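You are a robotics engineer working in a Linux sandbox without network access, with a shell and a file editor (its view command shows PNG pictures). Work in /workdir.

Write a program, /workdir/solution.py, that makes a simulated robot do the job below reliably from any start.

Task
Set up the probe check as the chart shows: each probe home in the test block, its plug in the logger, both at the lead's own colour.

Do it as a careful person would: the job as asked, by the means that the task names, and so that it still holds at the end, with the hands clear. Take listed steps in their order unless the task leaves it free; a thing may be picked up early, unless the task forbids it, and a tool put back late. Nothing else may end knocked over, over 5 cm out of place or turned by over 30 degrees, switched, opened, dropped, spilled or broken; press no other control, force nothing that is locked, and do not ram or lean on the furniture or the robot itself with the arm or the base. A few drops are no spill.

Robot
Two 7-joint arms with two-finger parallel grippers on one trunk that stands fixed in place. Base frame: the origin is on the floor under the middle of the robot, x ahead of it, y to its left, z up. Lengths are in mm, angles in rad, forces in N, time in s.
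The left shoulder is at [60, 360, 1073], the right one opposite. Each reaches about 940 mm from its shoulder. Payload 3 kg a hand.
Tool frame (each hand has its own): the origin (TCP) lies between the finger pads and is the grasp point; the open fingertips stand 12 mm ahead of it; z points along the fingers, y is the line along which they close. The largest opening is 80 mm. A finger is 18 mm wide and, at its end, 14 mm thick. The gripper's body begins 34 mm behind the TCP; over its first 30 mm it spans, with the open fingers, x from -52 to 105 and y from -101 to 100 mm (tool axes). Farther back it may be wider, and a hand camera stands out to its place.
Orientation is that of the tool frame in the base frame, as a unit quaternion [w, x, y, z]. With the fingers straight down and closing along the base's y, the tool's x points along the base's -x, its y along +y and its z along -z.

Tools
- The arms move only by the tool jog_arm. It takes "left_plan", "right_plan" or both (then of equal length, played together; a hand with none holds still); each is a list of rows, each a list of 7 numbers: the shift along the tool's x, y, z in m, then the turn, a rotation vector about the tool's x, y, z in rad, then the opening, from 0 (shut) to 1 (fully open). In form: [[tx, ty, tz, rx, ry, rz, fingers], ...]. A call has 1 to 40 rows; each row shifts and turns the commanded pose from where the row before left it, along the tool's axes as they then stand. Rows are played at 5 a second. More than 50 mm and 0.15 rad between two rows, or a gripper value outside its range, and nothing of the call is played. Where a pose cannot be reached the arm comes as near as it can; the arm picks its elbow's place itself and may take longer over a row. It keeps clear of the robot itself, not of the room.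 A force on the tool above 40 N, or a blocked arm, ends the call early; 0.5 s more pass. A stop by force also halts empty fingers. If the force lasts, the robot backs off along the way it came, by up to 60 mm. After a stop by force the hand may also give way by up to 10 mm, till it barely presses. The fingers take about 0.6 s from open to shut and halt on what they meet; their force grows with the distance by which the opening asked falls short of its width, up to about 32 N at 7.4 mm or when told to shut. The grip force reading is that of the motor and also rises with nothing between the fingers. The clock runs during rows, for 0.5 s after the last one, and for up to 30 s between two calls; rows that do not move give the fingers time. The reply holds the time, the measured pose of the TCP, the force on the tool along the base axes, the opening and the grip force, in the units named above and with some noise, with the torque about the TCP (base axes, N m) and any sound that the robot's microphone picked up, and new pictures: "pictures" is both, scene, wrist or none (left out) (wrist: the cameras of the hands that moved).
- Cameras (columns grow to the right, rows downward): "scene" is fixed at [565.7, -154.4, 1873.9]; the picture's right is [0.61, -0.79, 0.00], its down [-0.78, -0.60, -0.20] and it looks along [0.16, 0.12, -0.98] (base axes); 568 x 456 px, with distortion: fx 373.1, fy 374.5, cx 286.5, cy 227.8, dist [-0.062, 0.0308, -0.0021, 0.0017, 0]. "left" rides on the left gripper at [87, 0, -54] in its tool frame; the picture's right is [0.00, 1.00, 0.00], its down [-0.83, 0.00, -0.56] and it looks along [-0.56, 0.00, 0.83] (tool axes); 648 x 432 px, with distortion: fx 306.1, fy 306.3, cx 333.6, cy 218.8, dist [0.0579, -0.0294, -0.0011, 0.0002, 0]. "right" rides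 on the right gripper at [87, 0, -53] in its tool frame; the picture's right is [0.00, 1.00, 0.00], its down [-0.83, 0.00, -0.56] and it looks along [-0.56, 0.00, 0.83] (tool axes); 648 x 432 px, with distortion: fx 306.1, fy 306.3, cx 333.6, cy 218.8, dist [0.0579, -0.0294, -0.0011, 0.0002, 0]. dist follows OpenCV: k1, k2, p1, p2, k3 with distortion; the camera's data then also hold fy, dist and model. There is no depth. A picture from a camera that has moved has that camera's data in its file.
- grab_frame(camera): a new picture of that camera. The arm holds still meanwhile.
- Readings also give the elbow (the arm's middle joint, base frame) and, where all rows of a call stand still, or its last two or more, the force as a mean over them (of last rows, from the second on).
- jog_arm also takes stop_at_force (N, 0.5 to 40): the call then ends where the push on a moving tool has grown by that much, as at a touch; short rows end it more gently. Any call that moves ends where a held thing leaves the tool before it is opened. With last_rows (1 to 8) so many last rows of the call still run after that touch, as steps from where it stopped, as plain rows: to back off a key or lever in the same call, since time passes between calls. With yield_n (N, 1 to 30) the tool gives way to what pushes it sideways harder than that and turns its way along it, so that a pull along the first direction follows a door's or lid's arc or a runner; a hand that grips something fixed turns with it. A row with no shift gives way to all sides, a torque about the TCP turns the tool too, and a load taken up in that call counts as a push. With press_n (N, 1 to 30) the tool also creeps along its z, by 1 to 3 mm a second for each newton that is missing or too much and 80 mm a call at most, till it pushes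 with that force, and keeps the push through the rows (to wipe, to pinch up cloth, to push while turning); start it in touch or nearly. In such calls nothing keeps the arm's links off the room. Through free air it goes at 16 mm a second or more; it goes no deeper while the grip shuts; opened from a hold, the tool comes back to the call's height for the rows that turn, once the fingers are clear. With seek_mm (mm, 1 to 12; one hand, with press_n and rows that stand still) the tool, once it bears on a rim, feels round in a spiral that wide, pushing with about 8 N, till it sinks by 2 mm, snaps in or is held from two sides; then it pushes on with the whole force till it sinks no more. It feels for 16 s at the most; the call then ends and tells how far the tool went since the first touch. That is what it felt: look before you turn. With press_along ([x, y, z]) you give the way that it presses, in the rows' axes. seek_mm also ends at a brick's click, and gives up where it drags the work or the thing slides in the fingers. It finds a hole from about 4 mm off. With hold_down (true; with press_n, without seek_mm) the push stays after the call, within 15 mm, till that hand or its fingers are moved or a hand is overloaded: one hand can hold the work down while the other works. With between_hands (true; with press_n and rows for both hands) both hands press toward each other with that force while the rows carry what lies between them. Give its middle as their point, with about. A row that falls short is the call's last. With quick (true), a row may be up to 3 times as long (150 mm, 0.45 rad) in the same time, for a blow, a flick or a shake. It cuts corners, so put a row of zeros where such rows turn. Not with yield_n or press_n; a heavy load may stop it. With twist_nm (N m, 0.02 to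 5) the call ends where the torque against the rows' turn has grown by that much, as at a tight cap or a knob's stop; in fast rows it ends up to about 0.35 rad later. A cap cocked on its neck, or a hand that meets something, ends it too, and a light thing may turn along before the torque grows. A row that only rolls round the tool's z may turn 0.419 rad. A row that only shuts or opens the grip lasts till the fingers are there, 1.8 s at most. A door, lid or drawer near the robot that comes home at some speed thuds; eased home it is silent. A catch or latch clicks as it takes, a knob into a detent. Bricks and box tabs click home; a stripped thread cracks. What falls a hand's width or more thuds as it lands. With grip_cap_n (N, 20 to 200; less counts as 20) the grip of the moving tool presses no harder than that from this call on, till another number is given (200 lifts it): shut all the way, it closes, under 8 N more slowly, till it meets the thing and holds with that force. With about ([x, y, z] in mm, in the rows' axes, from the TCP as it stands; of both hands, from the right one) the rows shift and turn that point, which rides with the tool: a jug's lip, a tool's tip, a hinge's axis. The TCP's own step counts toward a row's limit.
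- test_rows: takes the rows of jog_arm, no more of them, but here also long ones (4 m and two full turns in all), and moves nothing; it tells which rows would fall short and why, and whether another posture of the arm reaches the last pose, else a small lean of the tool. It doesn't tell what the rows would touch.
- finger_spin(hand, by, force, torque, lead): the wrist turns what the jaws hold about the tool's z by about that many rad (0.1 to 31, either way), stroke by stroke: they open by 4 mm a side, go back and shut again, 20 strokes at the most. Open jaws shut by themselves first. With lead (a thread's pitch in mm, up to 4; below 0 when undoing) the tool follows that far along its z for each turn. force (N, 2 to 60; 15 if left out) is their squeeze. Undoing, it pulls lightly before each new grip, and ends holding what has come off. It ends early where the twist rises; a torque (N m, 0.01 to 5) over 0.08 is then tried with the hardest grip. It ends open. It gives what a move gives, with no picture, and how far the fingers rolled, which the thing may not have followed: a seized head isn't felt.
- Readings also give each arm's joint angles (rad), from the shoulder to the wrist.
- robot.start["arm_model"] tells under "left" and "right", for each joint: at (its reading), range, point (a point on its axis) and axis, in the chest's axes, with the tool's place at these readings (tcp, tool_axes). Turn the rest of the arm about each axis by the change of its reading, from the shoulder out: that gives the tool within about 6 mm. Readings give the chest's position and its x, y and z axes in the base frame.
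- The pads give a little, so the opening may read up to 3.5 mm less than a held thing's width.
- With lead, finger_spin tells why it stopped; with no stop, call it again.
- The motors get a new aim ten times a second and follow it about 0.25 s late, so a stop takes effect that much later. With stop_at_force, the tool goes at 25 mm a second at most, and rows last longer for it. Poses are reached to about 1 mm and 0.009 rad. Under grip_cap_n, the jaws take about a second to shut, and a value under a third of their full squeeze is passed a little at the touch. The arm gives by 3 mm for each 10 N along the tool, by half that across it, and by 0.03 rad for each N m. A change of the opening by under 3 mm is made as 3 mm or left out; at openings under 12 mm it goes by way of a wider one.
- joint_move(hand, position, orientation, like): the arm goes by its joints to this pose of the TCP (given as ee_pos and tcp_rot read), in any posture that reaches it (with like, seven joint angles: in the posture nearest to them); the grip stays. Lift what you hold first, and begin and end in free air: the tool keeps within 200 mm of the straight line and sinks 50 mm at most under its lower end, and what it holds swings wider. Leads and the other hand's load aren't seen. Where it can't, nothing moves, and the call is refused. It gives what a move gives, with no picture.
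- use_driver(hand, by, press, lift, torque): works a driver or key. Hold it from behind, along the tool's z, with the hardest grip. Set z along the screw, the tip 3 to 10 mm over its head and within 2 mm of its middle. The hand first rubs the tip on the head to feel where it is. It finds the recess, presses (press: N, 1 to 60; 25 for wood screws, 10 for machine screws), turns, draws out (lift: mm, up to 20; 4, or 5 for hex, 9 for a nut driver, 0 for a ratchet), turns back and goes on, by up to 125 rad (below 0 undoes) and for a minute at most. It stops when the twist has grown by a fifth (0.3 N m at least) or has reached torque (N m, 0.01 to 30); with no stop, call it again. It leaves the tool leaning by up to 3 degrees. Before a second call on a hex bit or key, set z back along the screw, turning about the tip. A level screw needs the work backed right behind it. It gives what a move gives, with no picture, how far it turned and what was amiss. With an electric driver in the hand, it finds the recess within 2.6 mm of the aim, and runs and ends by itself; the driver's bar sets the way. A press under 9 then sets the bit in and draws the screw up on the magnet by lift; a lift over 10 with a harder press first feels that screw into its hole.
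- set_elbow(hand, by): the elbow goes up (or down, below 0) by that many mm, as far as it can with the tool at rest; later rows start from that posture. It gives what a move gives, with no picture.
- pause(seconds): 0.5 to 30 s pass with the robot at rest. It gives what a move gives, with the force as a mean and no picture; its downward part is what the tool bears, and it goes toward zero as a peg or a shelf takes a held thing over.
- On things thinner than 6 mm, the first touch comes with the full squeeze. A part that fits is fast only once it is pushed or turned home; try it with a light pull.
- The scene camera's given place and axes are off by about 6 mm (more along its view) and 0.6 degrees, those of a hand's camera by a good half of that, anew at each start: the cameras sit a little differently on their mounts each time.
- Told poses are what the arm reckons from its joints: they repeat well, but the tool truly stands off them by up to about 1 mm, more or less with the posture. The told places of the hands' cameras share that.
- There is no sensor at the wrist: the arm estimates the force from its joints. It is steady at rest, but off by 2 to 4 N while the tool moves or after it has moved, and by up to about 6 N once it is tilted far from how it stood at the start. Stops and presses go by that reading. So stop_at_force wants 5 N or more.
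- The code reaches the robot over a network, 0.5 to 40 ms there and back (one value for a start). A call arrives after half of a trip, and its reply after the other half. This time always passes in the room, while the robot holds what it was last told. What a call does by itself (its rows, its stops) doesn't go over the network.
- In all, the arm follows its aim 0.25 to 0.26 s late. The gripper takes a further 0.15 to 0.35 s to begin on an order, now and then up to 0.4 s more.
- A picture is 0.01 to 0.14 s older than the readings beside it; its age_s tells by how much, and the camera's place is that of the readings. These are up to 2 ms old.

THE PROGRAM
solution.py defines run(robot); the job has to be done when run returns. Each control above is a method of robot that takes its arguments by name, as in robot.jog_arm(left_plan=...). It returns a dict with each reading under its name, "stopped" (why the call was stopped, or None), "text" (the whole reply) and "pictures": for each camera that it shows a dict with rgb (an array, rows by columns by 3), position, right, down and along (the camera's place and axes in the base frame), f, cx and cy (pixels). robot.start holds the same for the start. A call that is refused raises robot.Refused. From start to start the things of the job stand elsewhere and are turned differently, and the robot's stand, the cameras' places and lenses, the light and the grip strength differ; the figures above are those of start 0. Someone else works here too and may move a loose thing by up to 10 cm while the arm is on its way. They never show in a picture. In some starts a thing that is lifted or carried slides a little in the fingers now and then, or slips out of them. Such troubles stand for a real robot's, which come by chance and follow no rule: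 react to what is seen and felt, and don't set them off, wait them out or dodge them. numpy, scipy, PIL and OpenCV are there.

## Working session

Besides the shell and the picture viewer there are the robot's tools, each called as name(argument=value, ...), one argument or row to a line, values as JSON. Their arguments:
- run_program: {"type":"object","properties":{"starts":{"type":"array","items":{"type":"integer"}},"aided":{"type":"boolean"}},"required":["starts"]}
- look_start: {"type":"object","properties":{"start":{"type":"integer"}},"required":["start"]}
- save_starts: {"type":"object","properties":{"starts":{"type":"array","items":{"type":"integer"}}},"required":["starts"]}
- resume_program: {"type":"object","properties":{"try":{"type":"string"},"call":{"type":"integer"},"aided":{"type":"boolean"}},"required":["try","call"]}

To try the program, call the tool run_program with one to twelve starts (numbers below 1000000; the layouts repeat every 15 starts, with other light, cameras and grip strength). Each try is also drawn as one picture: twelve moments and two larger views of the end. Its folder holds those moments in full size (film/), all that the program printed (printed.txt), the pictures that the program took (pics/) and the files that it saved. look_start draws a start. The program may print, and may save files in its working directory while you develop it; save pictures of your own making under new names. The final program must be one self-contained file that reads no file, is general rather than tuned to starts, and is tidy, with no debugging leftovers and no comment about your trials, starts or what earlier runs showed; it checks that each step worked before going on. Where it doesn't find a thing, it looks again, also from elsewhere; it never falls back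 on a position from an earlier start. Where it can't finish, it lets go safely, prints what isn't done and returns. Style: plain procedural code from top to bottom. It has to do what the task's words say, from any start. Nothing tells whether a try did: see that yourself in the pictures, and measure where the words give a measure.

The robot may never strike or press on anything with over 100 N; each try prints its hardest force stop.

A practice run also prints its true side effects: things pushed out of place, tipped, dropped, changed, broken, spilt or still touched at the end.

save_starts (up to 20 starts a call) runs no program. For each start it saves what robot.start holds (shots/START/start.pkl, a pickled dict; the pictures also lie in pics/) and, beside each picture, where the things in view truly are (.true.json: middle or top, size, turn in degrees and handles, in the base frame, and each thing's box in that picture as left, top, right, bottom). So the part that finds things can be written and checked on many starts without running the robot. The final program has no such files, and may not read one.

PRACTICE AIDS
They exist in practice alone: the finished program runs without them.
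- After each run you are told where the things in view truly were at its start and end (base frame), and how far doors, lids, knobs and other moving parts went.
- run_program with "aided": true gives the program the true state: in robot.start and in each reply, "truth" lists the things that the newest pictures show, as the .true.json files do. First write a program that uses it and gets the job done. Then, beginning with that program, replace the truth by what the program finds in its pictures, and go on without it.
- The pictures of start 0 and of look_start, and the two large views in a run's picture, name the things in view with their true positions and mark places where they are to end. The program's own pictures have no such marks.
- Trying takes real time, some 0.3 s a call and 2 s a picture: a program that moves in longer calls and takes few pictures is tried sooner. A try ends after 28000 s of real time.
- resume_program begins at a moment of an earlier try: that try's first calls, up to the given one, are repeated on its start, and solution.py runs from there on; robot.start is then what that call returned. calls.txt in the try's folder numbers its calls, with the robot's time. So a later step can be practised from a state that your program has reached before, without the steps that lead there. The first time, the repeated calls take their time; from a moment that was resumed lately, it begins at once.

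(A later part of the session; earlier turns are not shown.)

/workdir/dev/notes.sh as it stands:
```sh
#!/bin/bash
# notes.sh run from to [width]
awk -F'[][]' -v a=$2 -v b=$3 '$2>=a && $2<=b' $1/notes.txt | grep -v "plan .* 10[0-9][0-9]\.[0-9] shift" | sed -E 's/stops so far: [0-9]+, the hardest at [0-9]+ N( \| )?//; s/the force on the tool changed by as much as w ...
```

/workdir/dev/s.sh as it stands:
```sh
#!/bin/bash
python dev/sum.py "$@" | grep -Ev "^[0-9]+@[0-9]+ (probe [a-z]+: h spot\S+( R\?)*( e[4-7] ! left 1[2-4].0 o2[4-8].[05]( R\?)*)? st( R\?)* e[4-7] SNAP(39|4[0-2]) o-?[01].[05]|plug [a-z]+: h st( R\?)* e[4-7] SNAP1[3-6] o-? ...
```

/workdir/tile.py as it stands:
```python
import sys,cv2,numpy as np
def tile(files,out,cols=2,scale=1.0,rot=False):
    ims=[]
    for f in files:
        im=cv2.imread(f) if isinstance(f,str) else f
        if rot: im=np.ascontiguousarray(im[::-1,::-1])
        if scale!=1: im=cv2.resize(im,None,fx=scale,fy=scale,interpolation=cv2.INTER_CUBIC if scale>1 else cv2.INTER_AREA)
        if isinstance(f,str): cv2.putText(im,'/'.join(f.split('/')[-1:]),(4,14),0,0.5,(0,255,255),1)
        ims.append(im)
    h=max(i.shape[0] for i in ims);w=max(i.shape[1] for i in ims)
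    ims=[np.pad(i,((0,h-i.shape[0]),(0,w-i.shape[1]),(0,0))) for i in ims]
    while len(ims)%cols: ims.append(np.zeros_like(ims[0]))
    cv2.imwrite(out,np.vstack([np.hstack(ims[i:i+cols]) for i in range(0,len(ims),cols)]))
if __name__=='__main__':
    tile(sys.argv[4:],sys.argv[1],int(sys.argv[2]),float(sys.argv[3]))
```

```bash
cd /workdir && dev/notes.sh runs/024_start62 155 185 260; echo; dev/notes.sh runs/024_start68 66 90 260
```

```text
[155] l 371.7 [740.2 230.5 1239.7] [-10.9 31.7 0.2] err [-1.5 -0.8 -0.3] F [1.7, 0.9, -2.0] o 12.6 
[156] l 378.9 [645.8 -322.2 1240.4] [-49.5 53.2 0.1] err [2.8 -0.8 0.4] F [1.3, 2.9, -2.7] o 12.4 
[157] l 382.7 [570.2 -272.4 1069.4] [-50.5 48. -0.] err [0.1 0.3 -0.6] F [0.7, 1.7, -0.2] o 12.4 
[158] l 385.9 [568.4 -86.8 890.9] [-0.3 12. 0.4] err [0.1 0.7 0.9] F [0.2, 0.2, -3.2] o 12.4 
[159] l 387.8 [581.5 -89.5 834.1] [1.8 11.5 -0.3] err [1. -0.6 -0.1] F [0.0, 0.4, -0.9] o 12.4 
[159] row (([0.2 , 1.7 , 0.48, 0.]), 247)
[159] hold [2.17 0.76 7.28] yaw -0.49 pitch 10.99 share 0.91
[160] l 391.8 [594.7 -87.5 770.] [1.9 10.8 -0.2] err [-0.5 0.1 0.2] F [0.4, 0.1, -1.8] o 12.4 
[160] row (([0.02, 0.45, 0.03, 0.]), 50)
[160] hold [2.36 1.31 7.28] yaw -0.53 pitch 10.79 share 0.83
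[160] offset [-15.8 0.43 0.16] [0.21 -0.]
[161] l 394.7 [602.7 -87.8 769.9] [1.9 10.8 -0.2] err [0.2 -0. 0.1] F [-0.1, 0.1, -1.9] o 12.4 
[161] row (([0.19, -0.12, 0.01, 0.]), 46)
[161] hold [2.09 0.79 7.48] yaw -0.46 pitch 10.76 share 0.78
[161] offset [-7.69 -0.34 -0.05]
[162] l 396.9 [604.9 -87.2 769.8] [1.9 10.8 -0.2] err [-0.5 0.2 -0.2] F [-0.7, -0.1, -1.2] o 12.4 
[162] offset [-5.48 0.22 -0.15]
[163] l 397.8 [608.4 -87.8 770.] [1.9 10.8 -0.2] err [0. -0.4 0.] F [-0.4, 1.1, -1.6] o 12.4 
[163] offset [-1.99 -0.44 0.05]
[164] l 399.6 [616.8 -87.1 770.] [1.4 10.9 0.3] err [0.4 0.3 0.] F [0.8, 1.6, -2.1] o 12.4 
[164] row (([0.01, 0.21, 0. , 0.]), 62)
[164] hold [2.54 0.9 7.26] yaw 0.02 pitch 11.06 share 0.8
[164] entered [5.9 0.13 -0.01]
[165] l 402.0 [624.6 -87.4 769.6] [1.5 10.8 0.2] err [0.2 -0.4 -0.4] F [1.1, 1.1, -1.2] o 12.4 
[165] ! left 14.0
[166] l 403.3 [624.6 -87.3 769.6] [1.5 10.8 0.2] err F [0.2, 2.2, -0.3] o 22.4 
[167] l 404.6 [615.1 -87.6 818.6] [1.5 10.8 0.2] err [-0.1 0.1 -0.1] F [0.2, 0.5, -1.5] o 22.4 
[168] l 408.8 [388.9 450.5 1029.4] [-0.2 0.3 -0.5] err [-1.1 0.5 -0.6] F [0.2, 1.0, -1.8] o 22.4 
[169] l 410.2 [389. 450.2 1029.3] [-0.3 0.6 -0.3] err F [1.0, -1.1, -1.0] o 22.4 
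[169] ! posture -0.654 -0.19
[170] r 414.2 [633. -86. 824.7] [1.1 11.9 0.1] err [0.7 -0.3 0.1] F [-0.4, -1.4, 1.7] o 49.6 
[170] row (([-0.77, -2.92, -0.48, 0.]), 271)
[170] in socket purple probe 24.0 [-2.85 1.99] [624.42 -86.64 759.69] 0.62
[171] r 416.1 [610.8 -86.2 788.] [-1.8 13.9 -0.1] err [0. 0.1 -0.1] F [-0.1, -1.3, 0.0] o 21.6 
[172] r 417.9 [616.5 -86.5 766.3] [-1.1 13.8 -0.1] err [0.4 -0.1 -0.4] F [0.5, -0.6, 0.8] o 21.6 
[173] r 419.6 [616.3 -84. 766.8] [-0.8 13.9 -0.] err F [2.8, 5.1, 1.5] o 12.8 
[174] r 420.7 [616.3 -83.9 766.9] [-0.8 13.9 -0.] err F [2.7, 5.0, 1.4] o 12.8 
[174] row (([0.31, -0.23, 0.18, 0.]), 59)
[174] hold [-5.9 -0.63 3.15] yaw 2.16 pitch 10.13 share 0.65
[174] steady [694.77 49.2 803.34] 142 0 28 133.3150850995221
[175] l 426.1 [694.7 55.5 813.] [1.4 -0.2 -32.5] err [0.1 0.3 -0.3] F [-0.1, 2.9, -1.1] o 0.0 
[176] l 428.0 [694.6 49.2 803.7] [1.5 -0.2 -32.5] err [-0.2 0. 6.4] F [0.2, 2.6, -0.4] o 0.0 stopped in row 6 (left hand): TOUCH
[177] l 429.9 [694.4 49.2 803.5] [1.5 0.5 -32.5] err F [-0.2, 3.7, 27.0] o 0.0 
[178] r 431.5 [605.4 -81.9 767.5] [-0.5 14.2 0.3] err [20.2 2.3 0.] F [-5.9, 0.8, 3.8] o 12.4 stopped in row 6 (left hand): the force on the tool passed its limit at 40 N (the readings are from after the stop); the commanded pose is now the measured one
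[179] l 433.4 [692.3 49.9 803.4] [1.5 0.5 -32.5] err F [-2.7, 3.4, 27.2] o 0.0 
[180] r 434.9 [597.1 -79.7 768.1] [-1.2 14.4 0.6] err [12. 2.6 0.6] F [-6.5, 1.0, 0.4] o 12.6 stopped in row 5 (left hand): the force on the tool passed its limit at 44 N (the readings are from after the stop); the commanded pose is now the measured one
[181] r 436.4 [594.6 -84.9 768.] [-0.2 11.2 0.1] err [6.3 4.2 4.] F [9.8, 10.3, 3.3] o 12.4 
[181] row None
[181] hold [-8.25 -0.6 3.6] yaw 0.14 pitch 8.4 share 0.72
[181] offset [-6.23 2.6 7.14] [-1.43 2.85]
[182] r 441.0 [591.3 -89.2 766.7] [1. 8.7 0.3] err [2.4 0.2 2.4] F [13.7, 13.4, 5.7] o 12.6 
[182] row None
[182] hold [-8.81 -0.67 2.93] yaw -0.04 pitch 4.92 share 0.55
[182] offset [-9.61 -0.07 2.79] [-0.16 0.32]
[183] r 445.7 [591.2 -89. 764.7] [0.9 8.8 0.2] err [-1.7 0.1 0.8] F [8.7, 10.9, 9.3] o 12.6 
[183] row None
[183] hold [-9.55 -0.56 4.1] yaw 0.3 pitch 6.42 share 0.69
[183] offset [-8.39 0.18 2.72]
[184] r 449.4 [591.3 -89.2 762.5] [1.1 8.4 0.3] err [-3.3 -0.1 0.5] F [0.5, 10.8, 12.8] o 12.6 
[184] offset [-8.3 0.27 -0.04]
[185] r 450.3 [591.6 -88.9 760.7] [1.1 7.9 0.2] err [-6. 0.4 -1.8] F [-14.7, 9.4, 14.5] o 12.6 
[185] offset [-8. 0.55 -2.42]

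[66] r 172.6 [619.8 286.9 1238.6] [49.5 52.8 -0.3] err [-1.4 -0.3 -1.4] F [-0.1, 1.3, -1.0] o 12.5 
[67] r 176.3 [550.2 241.1 1069.1] [50.7 43.2 0.2] err [0.1 0.4 -0.9] F [-0.4, 1.2, 0.1] o 12.5 
[68] r 180.0 [578.7 -4.5 891.3] [0.2 12.1 -0.1] err [-0.6 -0.8 1.3] F [-0.8, 1.6, -1.4] o 12.5 
[69] r 181.9 [588.7 -4.2 836.2] [0.8 11. -0.3] err [-0.8 0.5 -0.3] F [-0.3, 0.8, 0.2] o 12.5 
[69] row (([0.2 , 0.37, -0.5 , -0.]), 283)
[69] hold [0.38 -0.47 7.72] yaw 0.28 pitch 10.21 share 0.91
[70] r 185.6 [605.1 -3.4 770.3] [0.7 10.3 0.2] err [0.7 0.3 -0.1] F [-1.5, 0.6, -1.1] o 12.5 
[70] row (([0.18, -0.07, -0.16, 0.]), 165)
[70] hold [1.07 -0.59 7.35] yaw 0.28 pitch 10.43 share 1.0
[70] offset [-15.19 0.34 0.18] [-0.02 -0.1]
[71] r 187.8 [611.5 -4. 770.2] [0.7 10.3 0.2] err [-0.8 -0.4 0.1] F [-1.9, 1.5, -0.6] o 12.5 
[71] row (([0.18, -0.2 , 0.01, 0.]), 169)
[71] hold [0.56 -0.63 7.33] yaw 0.27 pitch 10.33 share 0.91
[71] offset [-8.47 -0.22 0.29]
[72] r 192.1 [615.6 -3.2 769.9] [0.7 10.4 0.2] err [0.6 0.5 -0.] F [-0.6, 0.3, -1.2] o 12.5 
[72] offset [-4.34 0.51 0.11]
[73] r 193.0 [618. -3.7 769.9] [0.7 10.3 0.2] err [0.1 -0. 0.1] F [-1.1, 0.4, -0.4] o 12.5 
[73] offset [-1.96 -0.04 -0.01]
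[74] r 194.7 [625.9 -3.3 770.4] [0.7 10.4 0.2] err [-0.1 0.2 0.5] F [-1.8, 0.5, -2.2] o 12.5 
[74] row (([0.02, 0.16, -0.06, -0.]), 169)
[74] hold [0.95 -0.71 7.79] yaw 0.27 pitch 10.47 share 0.85
[74] entered [5.63 -0.02 0.]
[75] r 196.7 [633.8 -3.5 770.2] [0.7 10.4 0.2] err [0. -0.3 -0.2] F [-1.3, 0.9, -0.6] o 12.5 
[75] ! left 14.0
[76] r 198.2 [633.8 -3.9 770.1] [0.7 10.4 0.2] err F [-1.5, -0.7, -0.4] o 22.4 
[77] r 199.5 [624.4 -4.3 819.5] [0.7 10.4 0.2] err [-0.3 -0.1 0.2] F [-1.2, 1.1, -2.4] o 22.6 
[78] r 204.2 [392.1 -449.9 1029.6] [0.1 -0. -0.1] err [2.1 0.1 -0.4] F [-0.8, 1.1, -1.0] o 22.6 
[79] l 208.5 [645.6 -2.2 824.7] [1.1 12.4 0.1] err [2.3 1.5 -0.2] F [0.0, -0.7, 0.0] o 49.4 
[79] row (([-0.24, -0.3 , 0.6 , 0.]), 363)
[79] in socket yellow probe 27.5 [0. 2.59] [632.17 -4.22 760.43] 1.17
[80] l 210.3 [618.4 -4.5 789.4] [1.3 14.2 -0.] err [0.2 -0. 0.7] F [-0.3, 0.0, 0.1] o 20.5 
[81] l 212.0 [624.1 -4.2 767.] [0.9 14.6 -0.1] err [0.3 0.2 -0.4] F [-0.6, 0.2, -0.6] o 20.5 
[82] l 213.7 [624.1 -3.7 766.6] [1. 14.6 -0.] err F [-1.2, 2.2, -0.8] o 12.3 
[83] l 214.8 [624.1 -3.7 766.6] [1. 14.6 -0.] err F [-1.3, 2.6, -0.7] o 12.3 
[83] row (([-0.74, -0.19, 0.5 , 0.]), 164)
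[83] hold [-6.92 -1.19 11.82] yaw 0.47 pitch 13.62 share 0.77
[83] steady [711.1 -142.74 805.7] 142 0 28 136.95483957712167
[84] r 220.7 [710.7 -149.5 815.8] [1.1 -0.3 43.1] err [-0.5 -0.8 0.1] F [-1.0, 1.2, -0.9] o 0.0 
[85] r 222.6 [710.8 -142.8 803.9] [1.1 0.1 42.7] err [-0.3 -0.1 4.2] F [-0.8, 0.6, 1.0] o 0.0 stopped in row 6 (right hand): TOUCH
[86] r 224.5 [710.6 -142.8 803.7] [1.1 0.7 42.7] err F [0.7, 0.7, 26.7] o 0.0 
[87] l 226.1 [610.5 -7. 766.6] [3.1 15.2 -0.8] err [18.5 -2.5 -0.2] F [-7.8, 2.2, 2.2] H[-1.8, 3.6, 7.8] o 12.5 stopped in row 6 (right hand): the force on the tool passed its limit at 40 N (the readings are from after the stop); the commanded pose is now the 
[88] r 228.1 [709.9 -143.8 803.9] [1.4 0.8 43.1] err F [-2.6, 0.8, 27.4] o 0.0 
[89] l 229.6 [603.2 -9.1 766.7] [4.5 15.8 -1.4] err [11.2 -1.9 0.1] F [-3.7, 2.0, -1.7] o 12.5 stopped in row 4 (right hand): the force on the tool passed its limit at 40 N (the readings are from after the stop); the commanded pose is now the measured one
[90] l 231.1 [600.8 -4.6 772.2] [1. 14.4 -0.2] err [5.6 -0.5 -1.3] F [13.4, -5.7, -9.2] o 12.6 
[90] row (([-20.39, 0.98, 2.06, 0.08]), 175)
[90] hold [-7.82 -0.8 12.9] yaw 2.6 pitch 16.29 share 0.75
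[90] offset [13.44 -0.35 -6.12] [-2.39 -1.95]
```

```bash
cd /workdir && cat dev/x_release.py; ls runs | tail -30; ls dev; cat build.sh; sed -n 70,82p runs/024_start68/calls.txt | cut -c1-200
```

```text
import numpy as np
from scipy.spatial.transform import Rotation
DEPTH, TILT, COUNT, SEED = (9, 13), (-0.8, 0.8), 150, 1
def probe(r):
    return [(t["centre"], t["tilt"]) for t in r.get("truth", []) if t["name"] == "yellow probe"][0]
def run(robot):
    st = {"r": robot.start}
    def pose():
        w, x, y, z = st["r"]["right_tcp_rot"]
        return np.array(st["r"]["right_ee_pos"]), Rotation.from_quat([x, y, z, w])
    P0, R0 = pose()
    def at(depth, tilt, dy=0.0, dz=0.0):
        turn = Rotation.from_rotvec([0, -np.radians(tilt), 0]); pivot = np.array([686.0 + depth / 2, -47.0, 762.0])
        return pivot + turn.apply(P0 + [depth - 14, 0, 0] - pivot) + [0, dy, dz], turn * R0
    def rows(a, b, g, n):
        return [list(map(float, [*(a[1].inv().apply(b[0] - a[0]) / 1000 / n), *((a[1].inv() * b[1]).as_rotvec() / n), g]))] * n
    rng = np.random.default_rng(SEED)
    depth, tilt, out = 14.0, 0.0, []
    for i in range(COUNT):
        d, t, dy, dz = rng.uniform(*DEPTH), rng.uniform(*TILT), rng.normal() * 0.3, rng.normal() * 0.3
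        a, b = at(depth, tilt), at(d, t, dy, dz)
        st["r"] = r = robot.jog_arm(right_plan=rows(pose(), a, 22 / 80 * (i > 0), 1) + [[0] * 7] * 2 + rows(a, b, 0.0, 2) + [[0] * 7], pictures="none")
        f = r["right_wrist_force"]
        st["r"] = r = robot.jog_arm(right_plan=[[0] * 6 + [22 / 80]] * 2, pictures="wrist")
        c, k = probe(r)
        out.append(f"{i} d{d:.1f} t{t:.1f} dy{dy:.1f} dz{dz:.1f} F{f} {c} {k}")
        depth, tilt = c[0] - 640.0, k - 90.0
        if c[2] < 761.2 - 0.75 * tilt - 1.6 or depth < 5:
            break
    open("out.txt", "w").write("\n".join(out))
    print("\n".join(out[-3:]))
018_start39
018_start40
018_start41
018_start43
018_start49
018_start60
019_start41
019_start46
019_start47
019_start48
019_start51
019_start53
019_start57
019_start59
020_start51
021_start51
022_start51
023_start51
024_start61
024_start62
024_start63
024_start66
024_start67
024_start68
024_start70
024_start71
024_start72
024_start73
024_start74
024_start75
arm.py
arm2.py
arm3.py
collect.py
crop.py
data.pkl
debug.py
ed.py
gt.pkl
h1.py
h2.py
h3.py
m1.py
notes.sh
old
old2
old3
old4
old5
old6
p1_look.py
p2_move.py
p3_pick.py
p4_seat.py
prof.py
pushes.py
s.sh
sum.py
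t1.py
t2.py
t3.py
t4.py
t5.py
t6.py
t7.py
t8.py
t9.py
t_crowd.py
t_crowd2.py
t_crowd3.py
t_crowd4.py
t_ends.py
t_hang.py
t_hold.py
t_layouts.py
t_lift.py
t_moved.py
t_order.py
t_plan.py
t_retake.py
t_row.py
t_row2.py
t_row3.py
t_slide.py
t_snag.py
t_snag2.py
t_sock.py
t_spot2.py
t_spots.py
t_tops.py
units.py
v1.py
v2.py
v3.py
view.py
x1.py
x2.py
x_release.py
#!/bin/bash
# build.sh [final]
cd /workdir
if [ "$1" = final ]; then cat dev/p[0-9]_*.py | grep -v '#DEBUG$' > solution.py; else cat dev/p[0-9]_*.py dev/debug.py > solution.py; fi
python -m py_compile solution.py
70 185.6 s jog_arm
71 187.8 s jog_arm
72 192.1 s jog_arm
73 193.0 s jog_arm
74 194.7 s jog_arm
75 196.7 s jog_arm
76 198.2 s jog_arm
77 199.5 s jog_arm
78 204.2 s jog_arm
79 208.5 s jog_arm
80 210.3 s jog_arm
81 212.0 s jog_arm
82 213.7 s jog_arm
```

```bash
cd /workdir && for r in 020 021 022 023; do echo "== $r"; ls runs/${r}_start51 | tr '\n' ' '; echo; wc -l runs/${r}_start51/out.txt; tail -4 runs/${r}_start51/out.txt | cut -c1-200; tail -3 runs/${r}_start51/printed.txt | cut -c1-300; done; dev/notes.sh runs/019_start51 160 176 220
```

```text
== 020
calls.txt film film.png pics printed.txt solution.py 
    print(name, r["t"], r["right_ee_pos"], r["right_wrist_force"], r["right_opening"],
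                ~^^^^^
KeyError: 't'
== 021
calls.txt film film.png pics printed.txt solution.py 
wait 424.7 [631.8, -46.5, 818.5] [-0.2, -0.6, 0.2] 22.4 [([654.0, -47.0, 757.0], 90, [749.0, 765.0])]
wait 427.2 [631.8, -46.5, 818.5] [-0.1, -0.6, 0.2] 22.4 [([654.0, -47.0, 757.0], 90, [749.0, 765.0])]
wait 429.8 [631.8, -46.5, 818.5] [-0.1, -0.6, 0.3] 22.4 [([654.0, -47.0, 757.0], 90, [749.0, 765.0])]
== 022
calls.txt film film.png pics printed.txt solution.py 
    [0.6, -1.1, 0.8] 12.6
59 721.4 [640.6, -47.0, 769.2] [([654.0, -46.0, 760.0], 92, [748.0, 773.0])]
    [0.4, -0.8, -1.0] 12.6
== 023
calls.txt film film.png out.txt pics printed.txt solution.py 
149 runs/023_start51/out.txt
146 d12.9 t-0.2 dy0.3 dz-0.1 F[0.6, -0.7, 0.4] [653.0, -47.0, 760.0] 92
147 d12.3 t-0.3 dy-0.3 dz-0.8 F[0.9, -0.2, 2.5] [653.0, -47.0, 760.0] 92
148 d10.4 t-0.2 dy-0.9 dz-0.1 F[1.5, 1.4, 0.0] [649.0, -47.0, 759.0] 94
149 d12.1 t0.7 dy-0.4 dz-0.1 F[0.3, -0.8, 0.0] [652.0, -47.0, 760.0] 93
147 d12.3 t-0.3 dy-0.3 dz-0.8 F[0.9, -0.2, 2.5] [653.0, -47.0, 760.0] 92
148 d10.4 t-0.2 dy-0.9 dz-0.1 F[1.5, 1.4, 0.0] [649.0, -47.0, 759.0] 94
149 d12.1 t0.7 dy-0.4 dz-0.1 F[0.3, -0.8, 0.0] [652.0, -47.0, 760.0] 93
[160] r 399.8 [584.9 -47. 891.2] [0. 12.1 -0.3] err [0.1 -0.7 1.2] F [-0.7, -0.1, 0.5] o 12.6 
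[161] r 401.8 [595.5 -45.9 835.8] [-0.1 11.2 0.2] err [0.4 0.1 0.1] F [-0.1, 0.7, 0.7] o 12.6 
[161] row (([-0.15, 0.07, -0.34, -0.]), 263)
[161] hold [1.46 1.02 7.48] yaw 0.39 pitch 10.06 share 0.91
[162] r 405.4 [610.3 -48.1 770.7] [-0.6 10.3 -0.1] err [-0.4 -1.3 0.7] F [0.1, -1.1, 0.8] o 12.6 
[162] row (([0.05, -0.16, 0.06, 0.]), 140)
[162] hold [2.25 1.08 6.89] yaw 0.32 pitch 10.48 share 0.94
[162] offset [-16.27 -0.85 0.91] [0.15 -0.16]
[163] r 407.7 [619. -46.8 768.9] [-0.6 10.3 -0.1] err [0.4 0.5 -0.9] F [-0.4, -0.1, 0.2] o 12.6 
[163] row (([0.02, -0.03, 0.19, 0.]), 144)
[163] hold [2.3 0.86 6.4] yaw 0.22 pitch 10.43 share 0.94
[163] offset [-7.73 0.23 -0.55]
[164] r 409.4 [621.7 -47.1 769.9] [-0.6 10.3 -0.1] err [-0. -0.1 0.4] F [0.0, 0.0, -0.2] o 12.6 
[164] offset [-5.03 -0.05 0.45]
[165] r 410.3 [624.5 -47.4 770.1] [-0.6 10.3 -0.1] err [-0.2 -0.3 0.6] F [0.3, -0.5, -0.2] o 12.6 
[165] offset [-2.22 -0.34 0.65]
[166] r 412.0 [632.9 -46.6 769.] [-0.7 10.2 -0.1] err [0.2 0.7 -0.8] F [0.0, -0.6, 0.0] o 12.6 
[166] row (([0.2 , -0.17, 0.3 , 0.]), 163)
[166] hold [2.26 0.73 6.17] yaw -0.02 pitch 9.75 share 0.8
[166] entered [5.98 0.18 0.08]
[167] r 414.3 [640.5 -47.1 769.1] [-0.7 10.2 -0.1] err [0.1 -0.5 0.1] F [0.0, 0.2, 0.2] o 12.6 
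[167] ! left 14.0
[168] r 415.6 [640.5 -47.4 769.] [-0.7 10.2 -0.1] err F [-0.2, -1.1, 0.2] o 22.4 
[169] r 416.9 [631.4 -46.3 818.6] [-0.7 10.3 -0.1] err [-0.2 0.9 0.4] F [-0.7, -0.9, 0.6] o 22.4 
[170] r 420.6 [390.3 -449.4 1030.9] [0. -0. 0.3] err [0.3 0.6 0.9] F [-0.1, 1.2, 0.6] o 22.4 
[171] r 421.9 [390.5 -449.6 1030.6] [-0.1 -0.1 0.1] err F [-0.7, 0.2, 1.3] o 22.4 
[171] ! posture -0.527 -0.15
[172] l 426.5 [645.9 -47.8 825.7] [-0.3 11.8 -0.1] err [-2.4 -1.2 0.4] F [-1.2, 0.3, -0.7] o 49.6 
[172] row (([0.12, -1. , 0.25, -0.]), 332)
[172] in socket yellow probe 26.5 [0. 3.41] [638.64 -47.41 759.85] 1.18
[173] l 428.2 [624.2 -47.3 788.3] [-0.6 15.3 -0.4] err [-0.1 0. 0.4] F [-1.7, 0.3, -2.0] o 21.4 
[174] l 429.9 [630.1 -47.8 766.5] [-0.3 15.6 0.2] err [-0.1 -0.4 -0.2] F [-1.7, -0.8, -2.3] o 21.4 
[175] l 431.6 [630.1 -47.4 766.2] [-0.3 15.7 0.2] err F [-2.4, 0.8, -1.8] o 12.2 
[176] l 432.7 [630.1 -47.5 766.2] [-0.2 15.7 0.3] err F [-2.3, 0.9, -1.8] o 12.2 
[176] row (([-0.18, -0.05, 0.05, 0.]), 144)
[176] hold [-7.22 -0.26 12.25] yaw -0.06 pitch 14.84 share 0.78wc: runs/020_start51/out.txt: No such file or directory
tail: cannot open 'runs/020_start51/out.txt' for reading: No such file or directory
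wc: runs/021_start51/out.txt: No such file or directory
tail: cannot open 'runs/021_start51/out.txt' for reading: No such file or directory
wc: runs/022_start51/out.txt: No such file or directory
tail: cannot open 'runs/022_start51/out.txt' for reading: No such file or directory
```

```bash
cd /workdir && cat runs/021_start51/solution.py; cat runs/021_start51/printed.txt | cut -c1-200; cat runs/022_start51/solution.py; head -12 runs/022_start51/printed.txt | cut -c1-200
```

```text
def show(name, r):
    print(name, r["t"], r["right_ee_pos"], r["right_wrist_force"], r["right_opening"],
          [(t["centre"], t["tilt"], t["foot_top_z"]) for t in r.get("truth", []) if t["name"] == "yellow probe"])
def run(robot):
    g = 22 / 80
    show("open", robot.jog_arm(right_plan=[[0, 0, 0, 0, 0, 0, g]] * 3, pictures="wrist"))
    show("open", robot.jog_arm(right_plan=[[0, 0, 0, 0, 0, 0, g]] * 3, pictures="wrist"))
    for i in range(4):
        show("up", robot.jog_arm(right_plan=[[0, 0, -0.0125, 0, 0, 0, g]], pictures="wrist"))
    for i in range(4):
        show("wait", robot.jog_arm(right_plan=[[0, 0, 0, 0, 0, 0, g]] * 10, pictures="wrist"))
open 415.6 [640.5, -47.3, 769.0] [-0.2, -1.1, 0.2] 22.4 [([654.0, -47.0, 757.0], 90, [749.0, 764.0])]
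open 416.7 [640.5, -47.2, 769.0] [-0.2, -0.9, 0.3] 22.4 [([654.0, -47.0, 757.0], 90, [749.0, 764.0])]
up 417.4 [638.5, -46.5, 781.1] [1.2, -0.2, -0.7] 22.4 [([654.0, -47.0, 757.0], 90, [749.0, 765.0])]
up 418.2 [635.7, -46.9, 793.8] [1.0, -0.9, -1.1] 22.4 [([654.0, -47.0, 757.0], 90, [749.0, 765.0])]
up 418.9 [633.9, -46.8, 805.3] [0.3, 0.3, 0.9] 22.4 [([654.0, -47.0, 757.0], 90, [749.0, 765.0])]
up 419.6 [631.7, -46.7, 818.4] [-0.1, -0.6, 0.2] 22.4 [([654.0, -47.0, 757.0], 90, [749.0, 765.0])]
wait 422.2 [631.8, -46.5, 818.5] [-0.1, -0.6, 0.2] 22.4 [([654.0, -47.0, 757.0], 90, [749.0, 765.0])]
wait 424.7 [631.8, -46.5, 818.5] [-0.2, -0.6, 0.2] 22.4 [([654.0, -47.0, 757.0], 90, [749.0, 765.0])]
wait 427.2 [631.8, -46.5, 818.5] [-0.1, -0.6, 0.2] 22.4 [([654.0, -47.0, 757.0], 90, [749.0, 765.0])]
wait 429.8 [631.8, -46.5, 818.5] [-0.1, -0.6, 0.3] 22.4 [([654.0, -47.0, 757.0], 90, [749.0, 765.0])]
import numpy as np
from scipy.spatial.transform import Rotation
def probe(r):
    return [(t["centre"], t["tilt"], t["foot_top_z"]) for t in r.get("truth", []) if t["name"] == "yellow probe"]
def run(robot):
    st = {"r": robot.start}
    def pose():
        w, x, y, z = st["r"]["right_tcp_rot"]
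        return np.array(st["r"]["right_ee_pos"]), Rotation.from_quat([x, y, z, w])
    P0, R0 = pose()
    tip = np.array([700.0, -47.0, 762.0]); mouth = np.array([686.0, -47.0, 762.0])
    def go(P, R, g, n=2, rest=1, pic="none"):
        p, r = pose()
        row = [*(r.inv().apply(P - p) / 1000 / n), *((r.inv() * R).as_rotvec() / n), g]
        st["r"] = robot.jog_arm(right_plan=[list(map(float, row))] * n + [[0] * 6 + [g]] * rest, pictures=pic)
        return st["r"]
    def grip(g, pic="none"):
        st["r"] = robot.jog_arm(right_plan=[[0] * 6 + [g]] * 3, pictures=pic)
        return st["r"]
    rng = np.random.default_rng(0)
    turn = Rotation.from_rotvec([0, -np.radians(3.2), 0]); pivot = (tip + mouth) / 2
    Pd, Rd = pivot + turn.apply(P0 - pivot), turn * R0
    grip(0.0)
    for i in range(60):
        r = grip(22 / 80, "wrist")
        print(i, r["t"], r["right_ee_pos"], probe(r))
        c = probe(r)[0]
        if c[1] >= 89 and c[0][2] < 758.5 or c[0][2] < 755:
            print("THROUGH"); return
        go(Pd, Rd, 22 / 80); grip(0.0)
        r = go(P0 + [654 - c[0][0] + rng.normal() * 0.4, 0, rng.normal() * 0.2], R0, 0.0)
        print("   ", r["right_wrist_force"], r["right_opening"])
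0 416.7 [640.4, -47.3, 769.0] [([654.0, -47.0, 761.0], 92, [750.0, 771.0])]
    [0.3, -0.6, -0.3] 12.6
1 421.8 [640.5, -47.1, 769.3] [([654.0, -47.0, 761.0], 92, [749.0, 772.0])]
    [-0.1, -0.9, 0.9] 12.2
2 427.1 [640.8, -47.0, 768.7] [([654.0, -47.0, 761.0], 92, [748.0, 773.0])]
    [-0.7, -0.2, -1.1] 12.6
3 431.9 [640.6, -47.1, 769.5] [([654.0, -47.0, 760.0], 92, [748.0, 773.0])]
    [-0.2, -0.9, 0.0] 12.2
4 437.0 [641.3, -47.3, 768.4] [([654.0, -47.0, 761.0], 92, [748.0, 773.0])]
    [0.0, -1.0, 0.8] 12.2
5 442.3 [640.1, -47.2, 768.8] [([654.0, -47.0, 761.0], 92, [748.0, 773.0])]
    [-1.4, -0.6, 1.0] 12.6
```

```bash
cd /workdir && W=330 dev/s.sh runs/024_start71 | cut -c1-400; grep -n "=====" runs/024_start71/notes.txt | cut -c1-80 | head -30
```

```text
## runs/024_start71
373@912 plug blue: h ! aside 254.0 [-15. 13. 0. h ! swing st e6 SNAP15 o-0.5
408@1008 plug white: h ! aside 53.0 [ 6. 14. 0. h spot[720,-222],4.4 F40425 F40426 h spot[720,-222],4.4 F40437 h spot[720,-222],4.4 F40449 THUD451 h spot[720,-222],4.4 F40461 h spot[720,-222],4.4 h spot[720,-222],4.4 h spot[720,-222],4.4 F40497 h spot[720,-222],4.4 h spot[720,-222],4.4 h spot[720,-222],4.4
536@1370 plug red: h ! swing st e5 SNAP15 o-0.5
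590@1505 plug purple: h ! swing st e5 SNAP16 o-1.0
615@1568 plug orange: h ! swing st e5 SNAP16 o-0.5
666@1692 plug green: h spot[712,192],10.3 h st e5 SNAP15 o-0.5
719@1839 check : o-1.0 o-1.0 o-1.0 o-1.0 o-0.5 o-0.5 o-1.0 o-1.0 o-0.5 o-0.5 o-1.5 o-0.5 o-0.5 o-1.5 o-1.0
730@1886 plug white: h spot[600,-270],0.9 h spot[600,-270],0.9 h st e5 SNAP15 o-1.0
23:[19] ===== probe green 56.0
86:[56] ===== probe yellow 134.6
148:[92] ===== probe orange 213.4
211:[129] ===== probe purple 303.4
312:[184] ===== probe brown 433.1
374:[220] ===== probe red 519.3
437:[257] ===== probe white 607.8
542:[313] ===== probe blue 746.2
640:[368] ===== survey  884.2
646:[373] ===== plug blue 911.5
713:[408] ===== plug white 1008.0
929:[536] ===== plug red 1370.2
981:[562] ===== plug brown 1436.1
1040:[590] ===== plug purple 1505.2
1091:[615] ===== plug orange 1567.6
1142:[640] ===== plug yellow 1629.2
1193:[666] ===== plug green 1692.0
1306:[719] ===== check  1838.8
1331:[724] ===== survey  1855.0
1338:[730] ===== plug white 1886.0
1432:[780] ===== check  2028.4
```

```bash
cd /workdir && cat dev/t_plan.py dev/view.py dev/s.sh dev/notes.sh
```

```text
# t_plan.py scale run:call[,call..] ... -> top-down rectified views in the block's frame
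import pickle,glob,sys,numpy as np,re,cv2
src=''.join(open(f'dev/{n}.py').read() for n in('p1_look','p2_move','p3_pick','p4_seat'))
exec('\n'.join(l for l in src.split('\n') if not l.endswith('#DEBUG')))
sys.path.insert(0,'/workdir')
from tile import tile
def plan(ls):
    row=ls[0]['rows']['probe']
    a,b=np.meshgrid(np.arange(170,-190,-1.0),np.arange(400,-400,-1.0),indexing='ij')
    P=np.stack([a,b,np.full(a.shape,-19.0)],-1)@row_axes(row)+row[:3]
    out=np.zeros(a.shape+(3,),np.float32); best=np.full(a.shape,1e9)
    for l in ls:
        v=plain_view(l['pic'],l['fix']); px=project(v,P)
        im=sample(np.asarray(l['pic']['rgb'],np.float32),px,-1.0)
        d=np.linalg.norm(px-[330,170],axis=2)+1e9*((im[...,0]<0)|(px[...,1]>310))
        m=d<best; out[m]=im[m]; best=np.minimum(best,d)
    im=np.ascontiguousarray(out[...,::-1].clip(0,255).astype(np.uint8))
    for y in range(-300,301,100):
        for x in (100,0,-100): cv2.circle(im,(400-y,170-x),2,(255,0,255),-1)
    return im
if __name__=='__main__':
    ims=[]
    for a in sys.argv[3:]:
        run,what=a.split(':')
        L=pickle.load(open('runs/'+run+'/log.pkl','rb'))
        if what=='mid': ls=[l for l in L if l.get('tag')=='survey' and l['job'] and l['job'][0]=='survey'][:4:2]
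        elif what=='end': ls=[l for l in L if l.get('tag')=='after'][:4:2]
        else: ls=[l for l in L if l['call'] in map(int,what.split(','))]
        im=plan(ls); cv2.putText(im,a,(4,20),0,0.7,(0,255,255),2); ims.append(im)
    tile(ims,'/workdir/pics/a.png',int(sys.argv[1]),float(sys.argv[2]))
import sys,pickle,cv2,numpy as np
sys.path.insert(0,'/workdir')
from tile import tile
# view.py run cols scale filter...   filter: tag[:kind[:colour]] or call number
L=pickle.load(open(sys.argv[1]+'/log.pkl','rb'))
ims=[]
for l in L:
    job=l['job'] or ('','')
    ok=False
    for f in sys.argv[4:]:
        if f.isdigit(): ok|=l['call']==int(f)
        else:
            p=(f.split(':')+['',''])[:3]
            ok|=(l.get('tag') in p[0].split(',')) and (not p[1] or job[0]==p[1]) and (not p[2] or job[1] in p[2].split(','))
    if ok:
        im=np.ascontiguousarray(np.asarray(l['pic']['rgb'])[:,:,::-1]).copy()
        cv2.putText(im,f"{l['call']} {l.get('tag')} {job[0]} {job[1]} {l['hand']}",(4,20),0,0.7,(0,255,255),2)
        ims.append(im)
print(len(ims))
tile(ims,'/workdir/pics/a.png',int(sys.argv[2]),float(sys.argv[3]))
#!/bin/bash
python dev/sum.py "$@" | grep -Ev "^[0-9]+@[0-9]+ (probe [a-z]+: h spot\S+( R\?)*( e[4-7] ! left 1[2-4].0 o2[4-8].[05]( R\?)*)? st( R\?)* e[4-7] SNAP(39|4[0-2]) o-?[01].[05]|plug [a-z]+: h st( R\?)* e[4-7] SNAP1[3-6] o-?[01].[05]|survey :|check :( o-?[012].[05]){16})$" | cut -c1-${W:-400}
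#!/bin/bash
# notes.sh run from to [width]
awk -F'[][]' -v a=$2 -v b=$3 '$2>=a && $2<=b' $1/notes.txt | grep -v "plan .* 10[0-9][0-9]\.[0-9] shift" | sed -E 's/stops so far: [0-9]+, the hardest at [0-9]+ N( \| )?//; s/the force on the tool changed by as much as was asked.*/TOUCH/; s/ +/ /g; s/\[ /[/g; s/ \]/]/g; s/array//' | cut -c1-${4:-210}
```

```bash
cd /workdir && dev/notes.sh runs/024_start71 408 441 200; python dev/t_plan.py 2 1 024_start71:mid 024_start75:mid 024_start63:mid 024_start66:mid 024_start72:mid 024_start74:mid
```

```text
[408] l 1008.0 [728.4 82.6 881.5] [1.3 12.2 0.4] err [0.1 0. -0.2] F [2.0, 0.8, 1.4] o 49.6 
[408] row (([-0.07, 0.33, 0.12, -0.]), 247)
[408] in socket blue plug -0.5 [0. 0.] [745.48 83.39 820.1] 0.91
[408] ===== plug white 1008.0
[408] plan left 22.0 shift -2.5 slant 0 [-38. 18. 0.] open 23 depth 9.2 room 5 spare 10 False
[408] plan right 1.1 shift -2.5 slant -15 [-53. 12. 0.] open 28 depth 8.4 room 11 spare 144 True
[409] l 1015.7 [391. 450.8 1029.5] [0.1 -0. -0.3] err [1. 0.8 -0.5] F [1.2, -0.2, -0.6] o 49.6 
[410] l 1018.1 [391.2 450.4 1029.6] [0.2 0.1 -0.2] err F [1.0, -0.1, -0.3] o 49.6 
[410] ! posture 0.426 -0.15
[411] r 1021.6 [645.1 -222.8 838.7] [-53.1 12.3 -0.] err [1.5 -0.9 0.9] F [1.9, -0.6, 1.0] o 30.1 
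[411] hover [659.12 -240.18 746.4 -0.63 0.]
[411] plan left 24.3 shift -2.5 slant 0 [-36. 18. 0.] open 23 depth 9.2 room 5 spare 8 False
[411] plan right 3.0 shift -2.5 slant -15 [-51. 12. 0.] open 28 depth 8.4 room 11 spare 151 True
[411] crowd 53.0 False
[411] ! aside 53.0 [6. 14. 0.] 3.0 [21.78 11.92]
[412] r 1026.5 [656.5 -237.2 817.7] [-51. 0. 0.3] err [-0.6 1.5 1.1] F [0.8, 1.3, 1.0] o 26.9 
[413] r 1027.8 [657.5 -240.2 777.5] [-51.6 0. -0.1] err [0.4 -1.5 -1.1] F [1.5, 1.3, 0.3] o 26.9 
[414] r 1029.5 [656.8 -238.5 756.7] [-51.1 -0.1 -0.2] err [-0.3 0.2 0.1] F [2.3, 0.2, 0.5] o 26.9 
[415] r 1031.2 [656.8 -238.5 756.7] [-51.1 -0.1 -0.2] err F [2.2, 0.2, 0.4] o 11.5 
[416] r 1033.4 [663. -224.3 757.6] [-51.1 0.1 0.3] err [0.3 -0.1 0.] F [1.1, 0.6, 0.9] o 11.5 
[417] r 1034.9 [663. -224.3 757.6] [-51.1 0.1 0.3] err F [1.0, 0.6, 1.0] o 22.4 
[418] r 1036.2 [663. -225.2 807.9] [-51.1 0.1 0.3] err [0.3 -0.8 0.3] F [0.6, 1.8, -2.0] o 22.4 
[418] plan left 23.3 shift -5.0 slant 15 [-21. 18. 0.] open 28 depth 9.2 room 2 spare 13 False
[418] plan right 2.5 shift -5.0 slant 0 [-36. 6. 4.] open 23 depth 9.3 room 10 spare 192 True
[419] r 1041.8 [649. -221.3 839.3] [-36.3 5.9 3.9] err [0.1 1. -0.6] F [2.3, 1.4, -1.1] o 30.4 
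[419] hover [666.19 -226.45 746.4 -0.68 0.]
[419] plan left 23.5 shift -2.5 slant -15 [-54. 18. 0.] open 23 depth 9.2 room 3 spare 12 False
[419] plan right 2.5 shift -5.0 slant 0 [-39. 6. 4.] open 23 depth 9.3 room 10 spare 184 True
[420] r 1046.8 [653.6 -223.4 815.1] [-38.6 6. 4.] err [-0. -0.8 -0.] F [2.5, 1.1, 0.5] o 22.4 
[421] r 1048.2 [658.7 -222.4 777.6] [-39.1 6. 4.] err [0.3 0.6 0.2] F [1.1, 0.8, 0.9] o 22.4 
[422] r 1049.9 [661.6 -223.3 756.] [-38.5 6. 4.] err [0.5 -0.1 0.4] F [2.4, 0.5, 1.8] o 22.4 
[423] r 1051.6 [661.6 -223.3 756.] [-38.5 6. 4.] err F [2.4, 0.5, 1.7] o 11.5 
[424] r 1053.7 [658.4 -223. 815.3] [-38.5 6. 4.] err [-0.7 0.1 -0.5] F [1.2, 0.4, -1.6] o 11.5 
[424] hold [-6.05 -0.19 13.14] yaw 0.02 pitch 5.66 share 0.8
[424] spot [720. -222. 743.] 4.4
[425] r 1060.1 [716.2 -215.3 814.9] [-35.6 13. 4.6] err [3.2 1.6 29.4] F [1.1, 0.9, 0.7] o 11.5 stopped in row 11 (right hand): the force on the tool passed its limit at 40 N (the readings are from af
[426] r 1060.7 [716.9 -212.8 816.] [-35.4 13. 5.1] err [3.9 4.1 60.5] F [0.1, 1.7, 1.2] o 11.5 stopped in row 1 (right hand): the force on the tool passed its limit at 40 N (the readings are from afte
[427] r 1062.0 [716.6 -213.9 816.5] [-35.5 13. 4.8] err F [0.6, 1.8, 0.1] o 23.4 
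[428] r 1063.3 [704.7 -211.5 864.5] [-35.5 13. 4.8] err [-0.4 -0.7 -0.6] F [0.3, 1.0, -0.6] o 23.4 
[429] r 1065.6 [730.2 -221.6 940.] [0. -10.1 0.] err [0.2 0.4 0.] F [1.1, -0.3, -0.3] o 23.4 
[430] r 1067.5 [730.1 -221.7 940.1] [0. -10. 0.] err F [1.2, -0.4, 0.1] o 79.7 
[430] plan right 3.8 shift -2.5 slant 15 [-4. 12. 4.] open 28 depth 10.3 room 7 spare 150 True
[431] r 1073.9 [710.7 -220.7 839.8] [-3.6 12.1 4.] err [-0.2 0. 0.4] F [2.8, 2.0, 1.1] o 30.1 
[431] hover [734.25 -216.65 746.4 -0.29 0.]
[431] plan right 3.7 shift -2.5 slant 15 [-2. 12. 4.] open 28 depth 10.3 room 8 spare 150 True
[431] crowd 0.0 False
[432] r 1079.1 [717. -220.3 814.7] [-1.8 11.9 3.9] err [-0.1 0.1 -0.3] F [1.0, 0.6, 1.4] o 26.9 
[433] r 1080.5 [724.9 -217.7 778.] [-1.8 12. 3.9] err [-0.2 0.3 0.] F [1.4, -0.7, 0.6] o 26.9 
[434] r 1082.2 [730. -216.1 757.] [-1.8 12. 4.3] err [0.3 0.5 0.5] F [1.2, -0.4, 0.3] o 26.9 
[435] r 1083.8 [730. -216.4 757.] [-1.8 12. 4.3] err F [1.2, -0.1, 0.3] o 11.5 
[436] r 1086.0 [725.7 -218.2 816.2] [-1.8 12. 4.3] err [-0.1 -0.4 -0.3] F [0.2, 0.9, 0.6] o 11.5 
[436] hold [-4.08 -0.8 14.21] yaw 0.24 pitch 12.02 share 0.89
[436] spot [720. -222. 743.] 4.4
[437] r 1092.5 [715.1 -216.3 822.9] [-35. 12.2 0.4] err [0.3 1.1 37.4] F [2.0, 0.3, 0.4] o 11.5 stopped in row 14 (right hand): the force on the tool passed its limit at 40 N (the readings are from af
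[438] r 1093.7 [715.7 -216.7 820.7] [-34.7 12.5 1.3] err [0.9 0.7 65.2] F [-2.3, -1.4, 1.6] o 11.5 stopped in row 3 (right hand): TOUCH
[439] r 1095.6 [715.7 -216.7 820.6] [-34.7 12.5 1.3] err F [0.9, 1.5, 0.9] o 22.4 
[440] r 1096.9 [706.2 -211. 869.3] [-34.9 11.9 0.3] err [0. 0.5 -0.1] F [2.2, 1.3, -1.1] o 22.4 
[441] r 1099.0 [729.4 -222.4 939.7] [0.3 -9.9 0.3] err [-0.6 -0.4 -0.3] F [2.3, 1.0, 0.5] o 22.4 
```

View /workdir/pics/a.png

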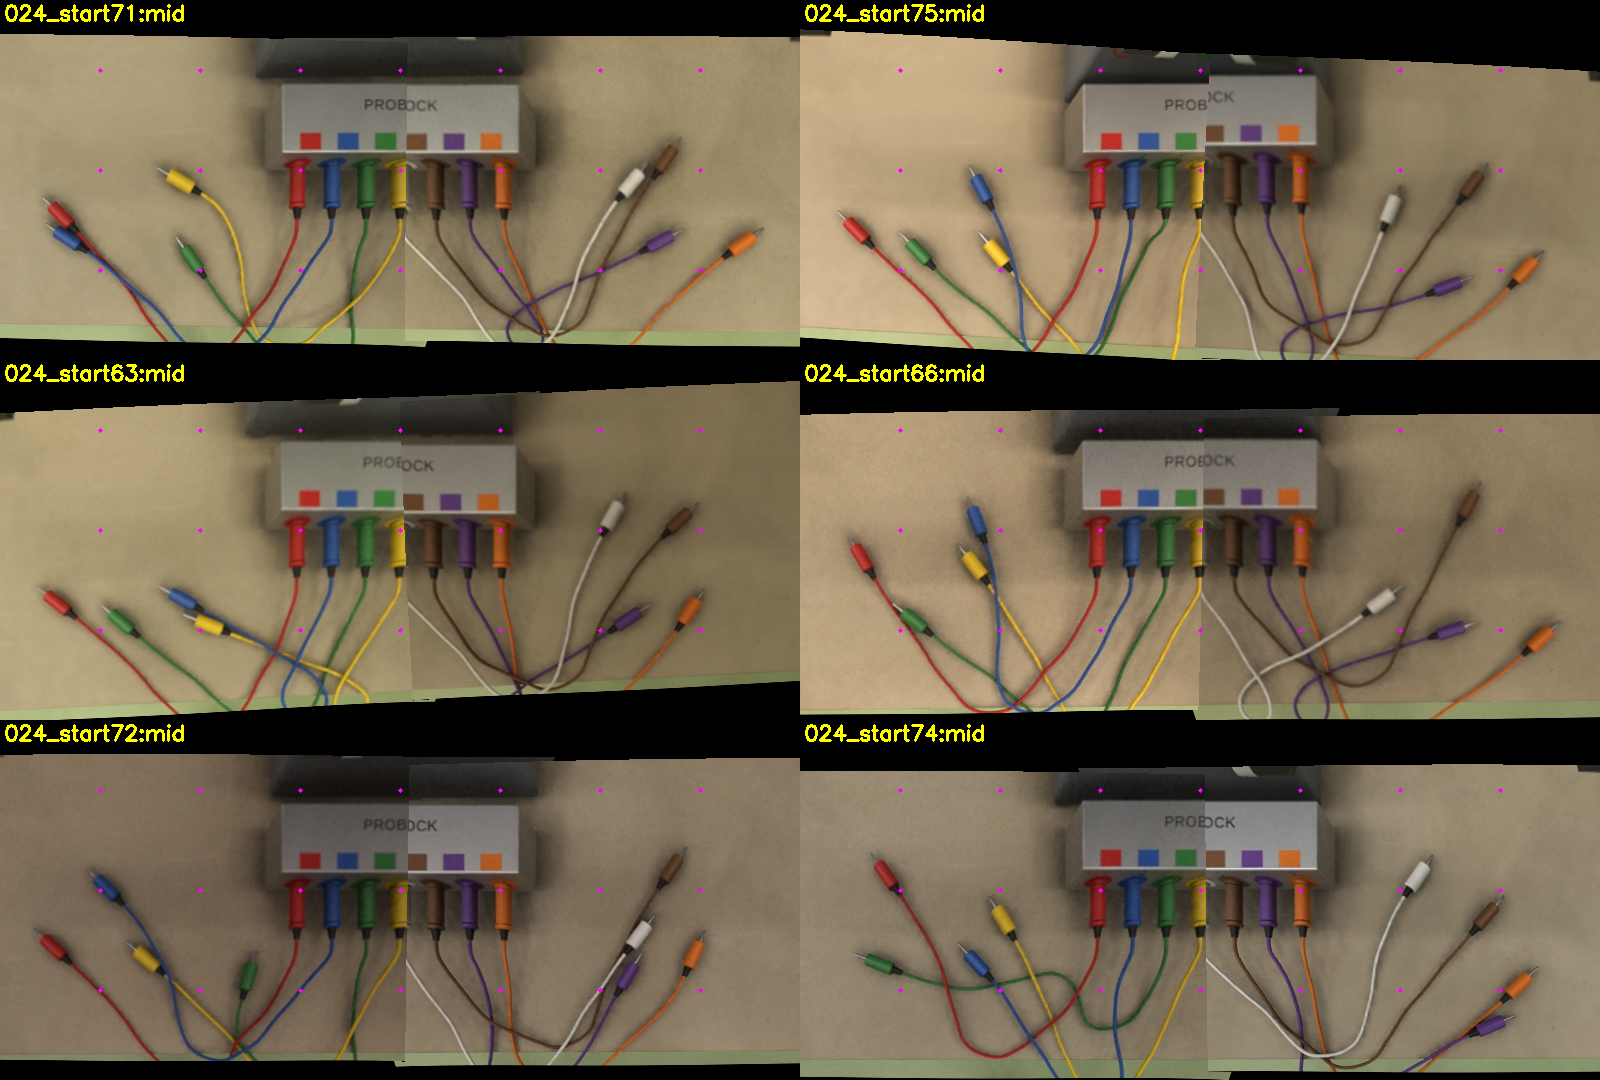

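```bash
cd /workdir && grep -E "hold |=====|calibrated" runs/024_start71/notes.txt | awk '/=====/{print; n=0; next} {if(n++<3)print}' | sed -E 's/ +/ /g' | cut -c1-150 | tail -42; python dev/view.py runs/024_start71 2 1.2 424 436 546 570
```

```text
[328] hold [ 0.92 -0.96 8.29] yaw 0.48 pitch 10.46 share 0.86
[329] hold [ 1.02 -0.89 8.14] yaw 0.43 pitch 10.67 share 0.91
[368] ===== survey 884.2
[373] ===== plug blue 911.5
[388] hold [-2.51 0.3 9.19] yaw 0.05 pitch 9.99 share 0.96
[390] hold [-2.74 0.18 9.4 ] yaw 0.03 pitch 10.21 share 0.91
[394] hold [-2.3 -0.09 9.16] yaw -0.0 pitch 10.0 share 0.93
[408] ===== plug white 1008.0
[424] hold [-6.05 -0.19 13.14] yaw 0.02 pitch 5.66 share 0.8
[436] hold [-4.08 -0.8 14.21] yaw 0.24 pitch 12.02 share 0.89
[448] hold [-7.77 -0.31 12.87] yaw 0.18 pitch 5.17 share 0.81
[536] ===== plug red 1370.2
[543] hold [-2.56 0. 9.27] yaw 0.12 pitch 11.05 share 0.96
[544] hold [-3.02 -0.04 9.18] yaw 0.21 pitch 10.83 share 0.89
[548] hold [-2.85 0.05 9.15] yaw 0.14 pitch 10.91 share 0.91
[562] ===== plug brown 1436.1
[569] hold [-2.76 -0.59 11.35] yaw 0.26 pitch 11.67 share 0.98
[570] hold [-2.42 -0.84 11.15] yaw -0.1 pitch 11.69 share 1.0
[574] hold [-2.15 -0.35 10.28] yaw 0.48 pitch 9.99 share 0.7
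[590] ===== plug purple 1505.2
[596] hold [-2.36 -0.42 10.5 ] yaw 0.72 pitch 12.92 share 0.96
[597] hold [-1.79 -0.61 10.82] yaw 0.24 pitch 12.82 share 0.94
[601] hold [-1.22 -0.58 10.04] yaw 0.25 pitch 12.82 share 0.85
[615] ===== plug orange 1567.6
[621] hold [-3.28 -0.42 11.44] yaw -0.17 pitch 10.93 share 1.0
[622] hold [-2.39 -0.75 11.22] yaw -0.1 pitch 11.15 share 0.94
[626] hold [-2.13 -0.45 10.99] yaw 0.31 pitch 10.82 share 0.87
[640] ===== plug yellow 1629.2
[647] hold [-4.38 0.4 8.32] yaw -0.28 pitch 6.17 share 0.94
[648] hold [-4.44 -0.03 8.02] yaw 0.09 pitch 6.28 share 0.98
[652] hold [-4.85 -0.02 8. ] yaw -0.06 pitch 6.14 share 0.94
[666] ===== plug green 1692.0
[700] hold [-2.48 0.72 8.45] yaw 0.02 pitch 6.11 share 0.93
[701] hold [-2.52 -0.02 8.68] yaw 0.39 pitch 6.3 share 0.94
[705] hold [-2.13 0.23 8.09] yaw 0.32 pitch 6.1 share 0.89
[719] ===== check 1838.8
[724] ===== survey 1855.0
[730] ===== plug white 1886.0
[736] hold [-5.99 -0.81 12.37] yaw 0.4 pitch 6.04 share 0.8
[748] hold [-1.89 -0.5 12.22] yaw 0.23 pitch 14.5 share 0.74
[760] hold [-2.04 -1.02 11.92] yaw -0.74 pitch 13.88 share 0.76
[780] ===== check 2028.4
3
```

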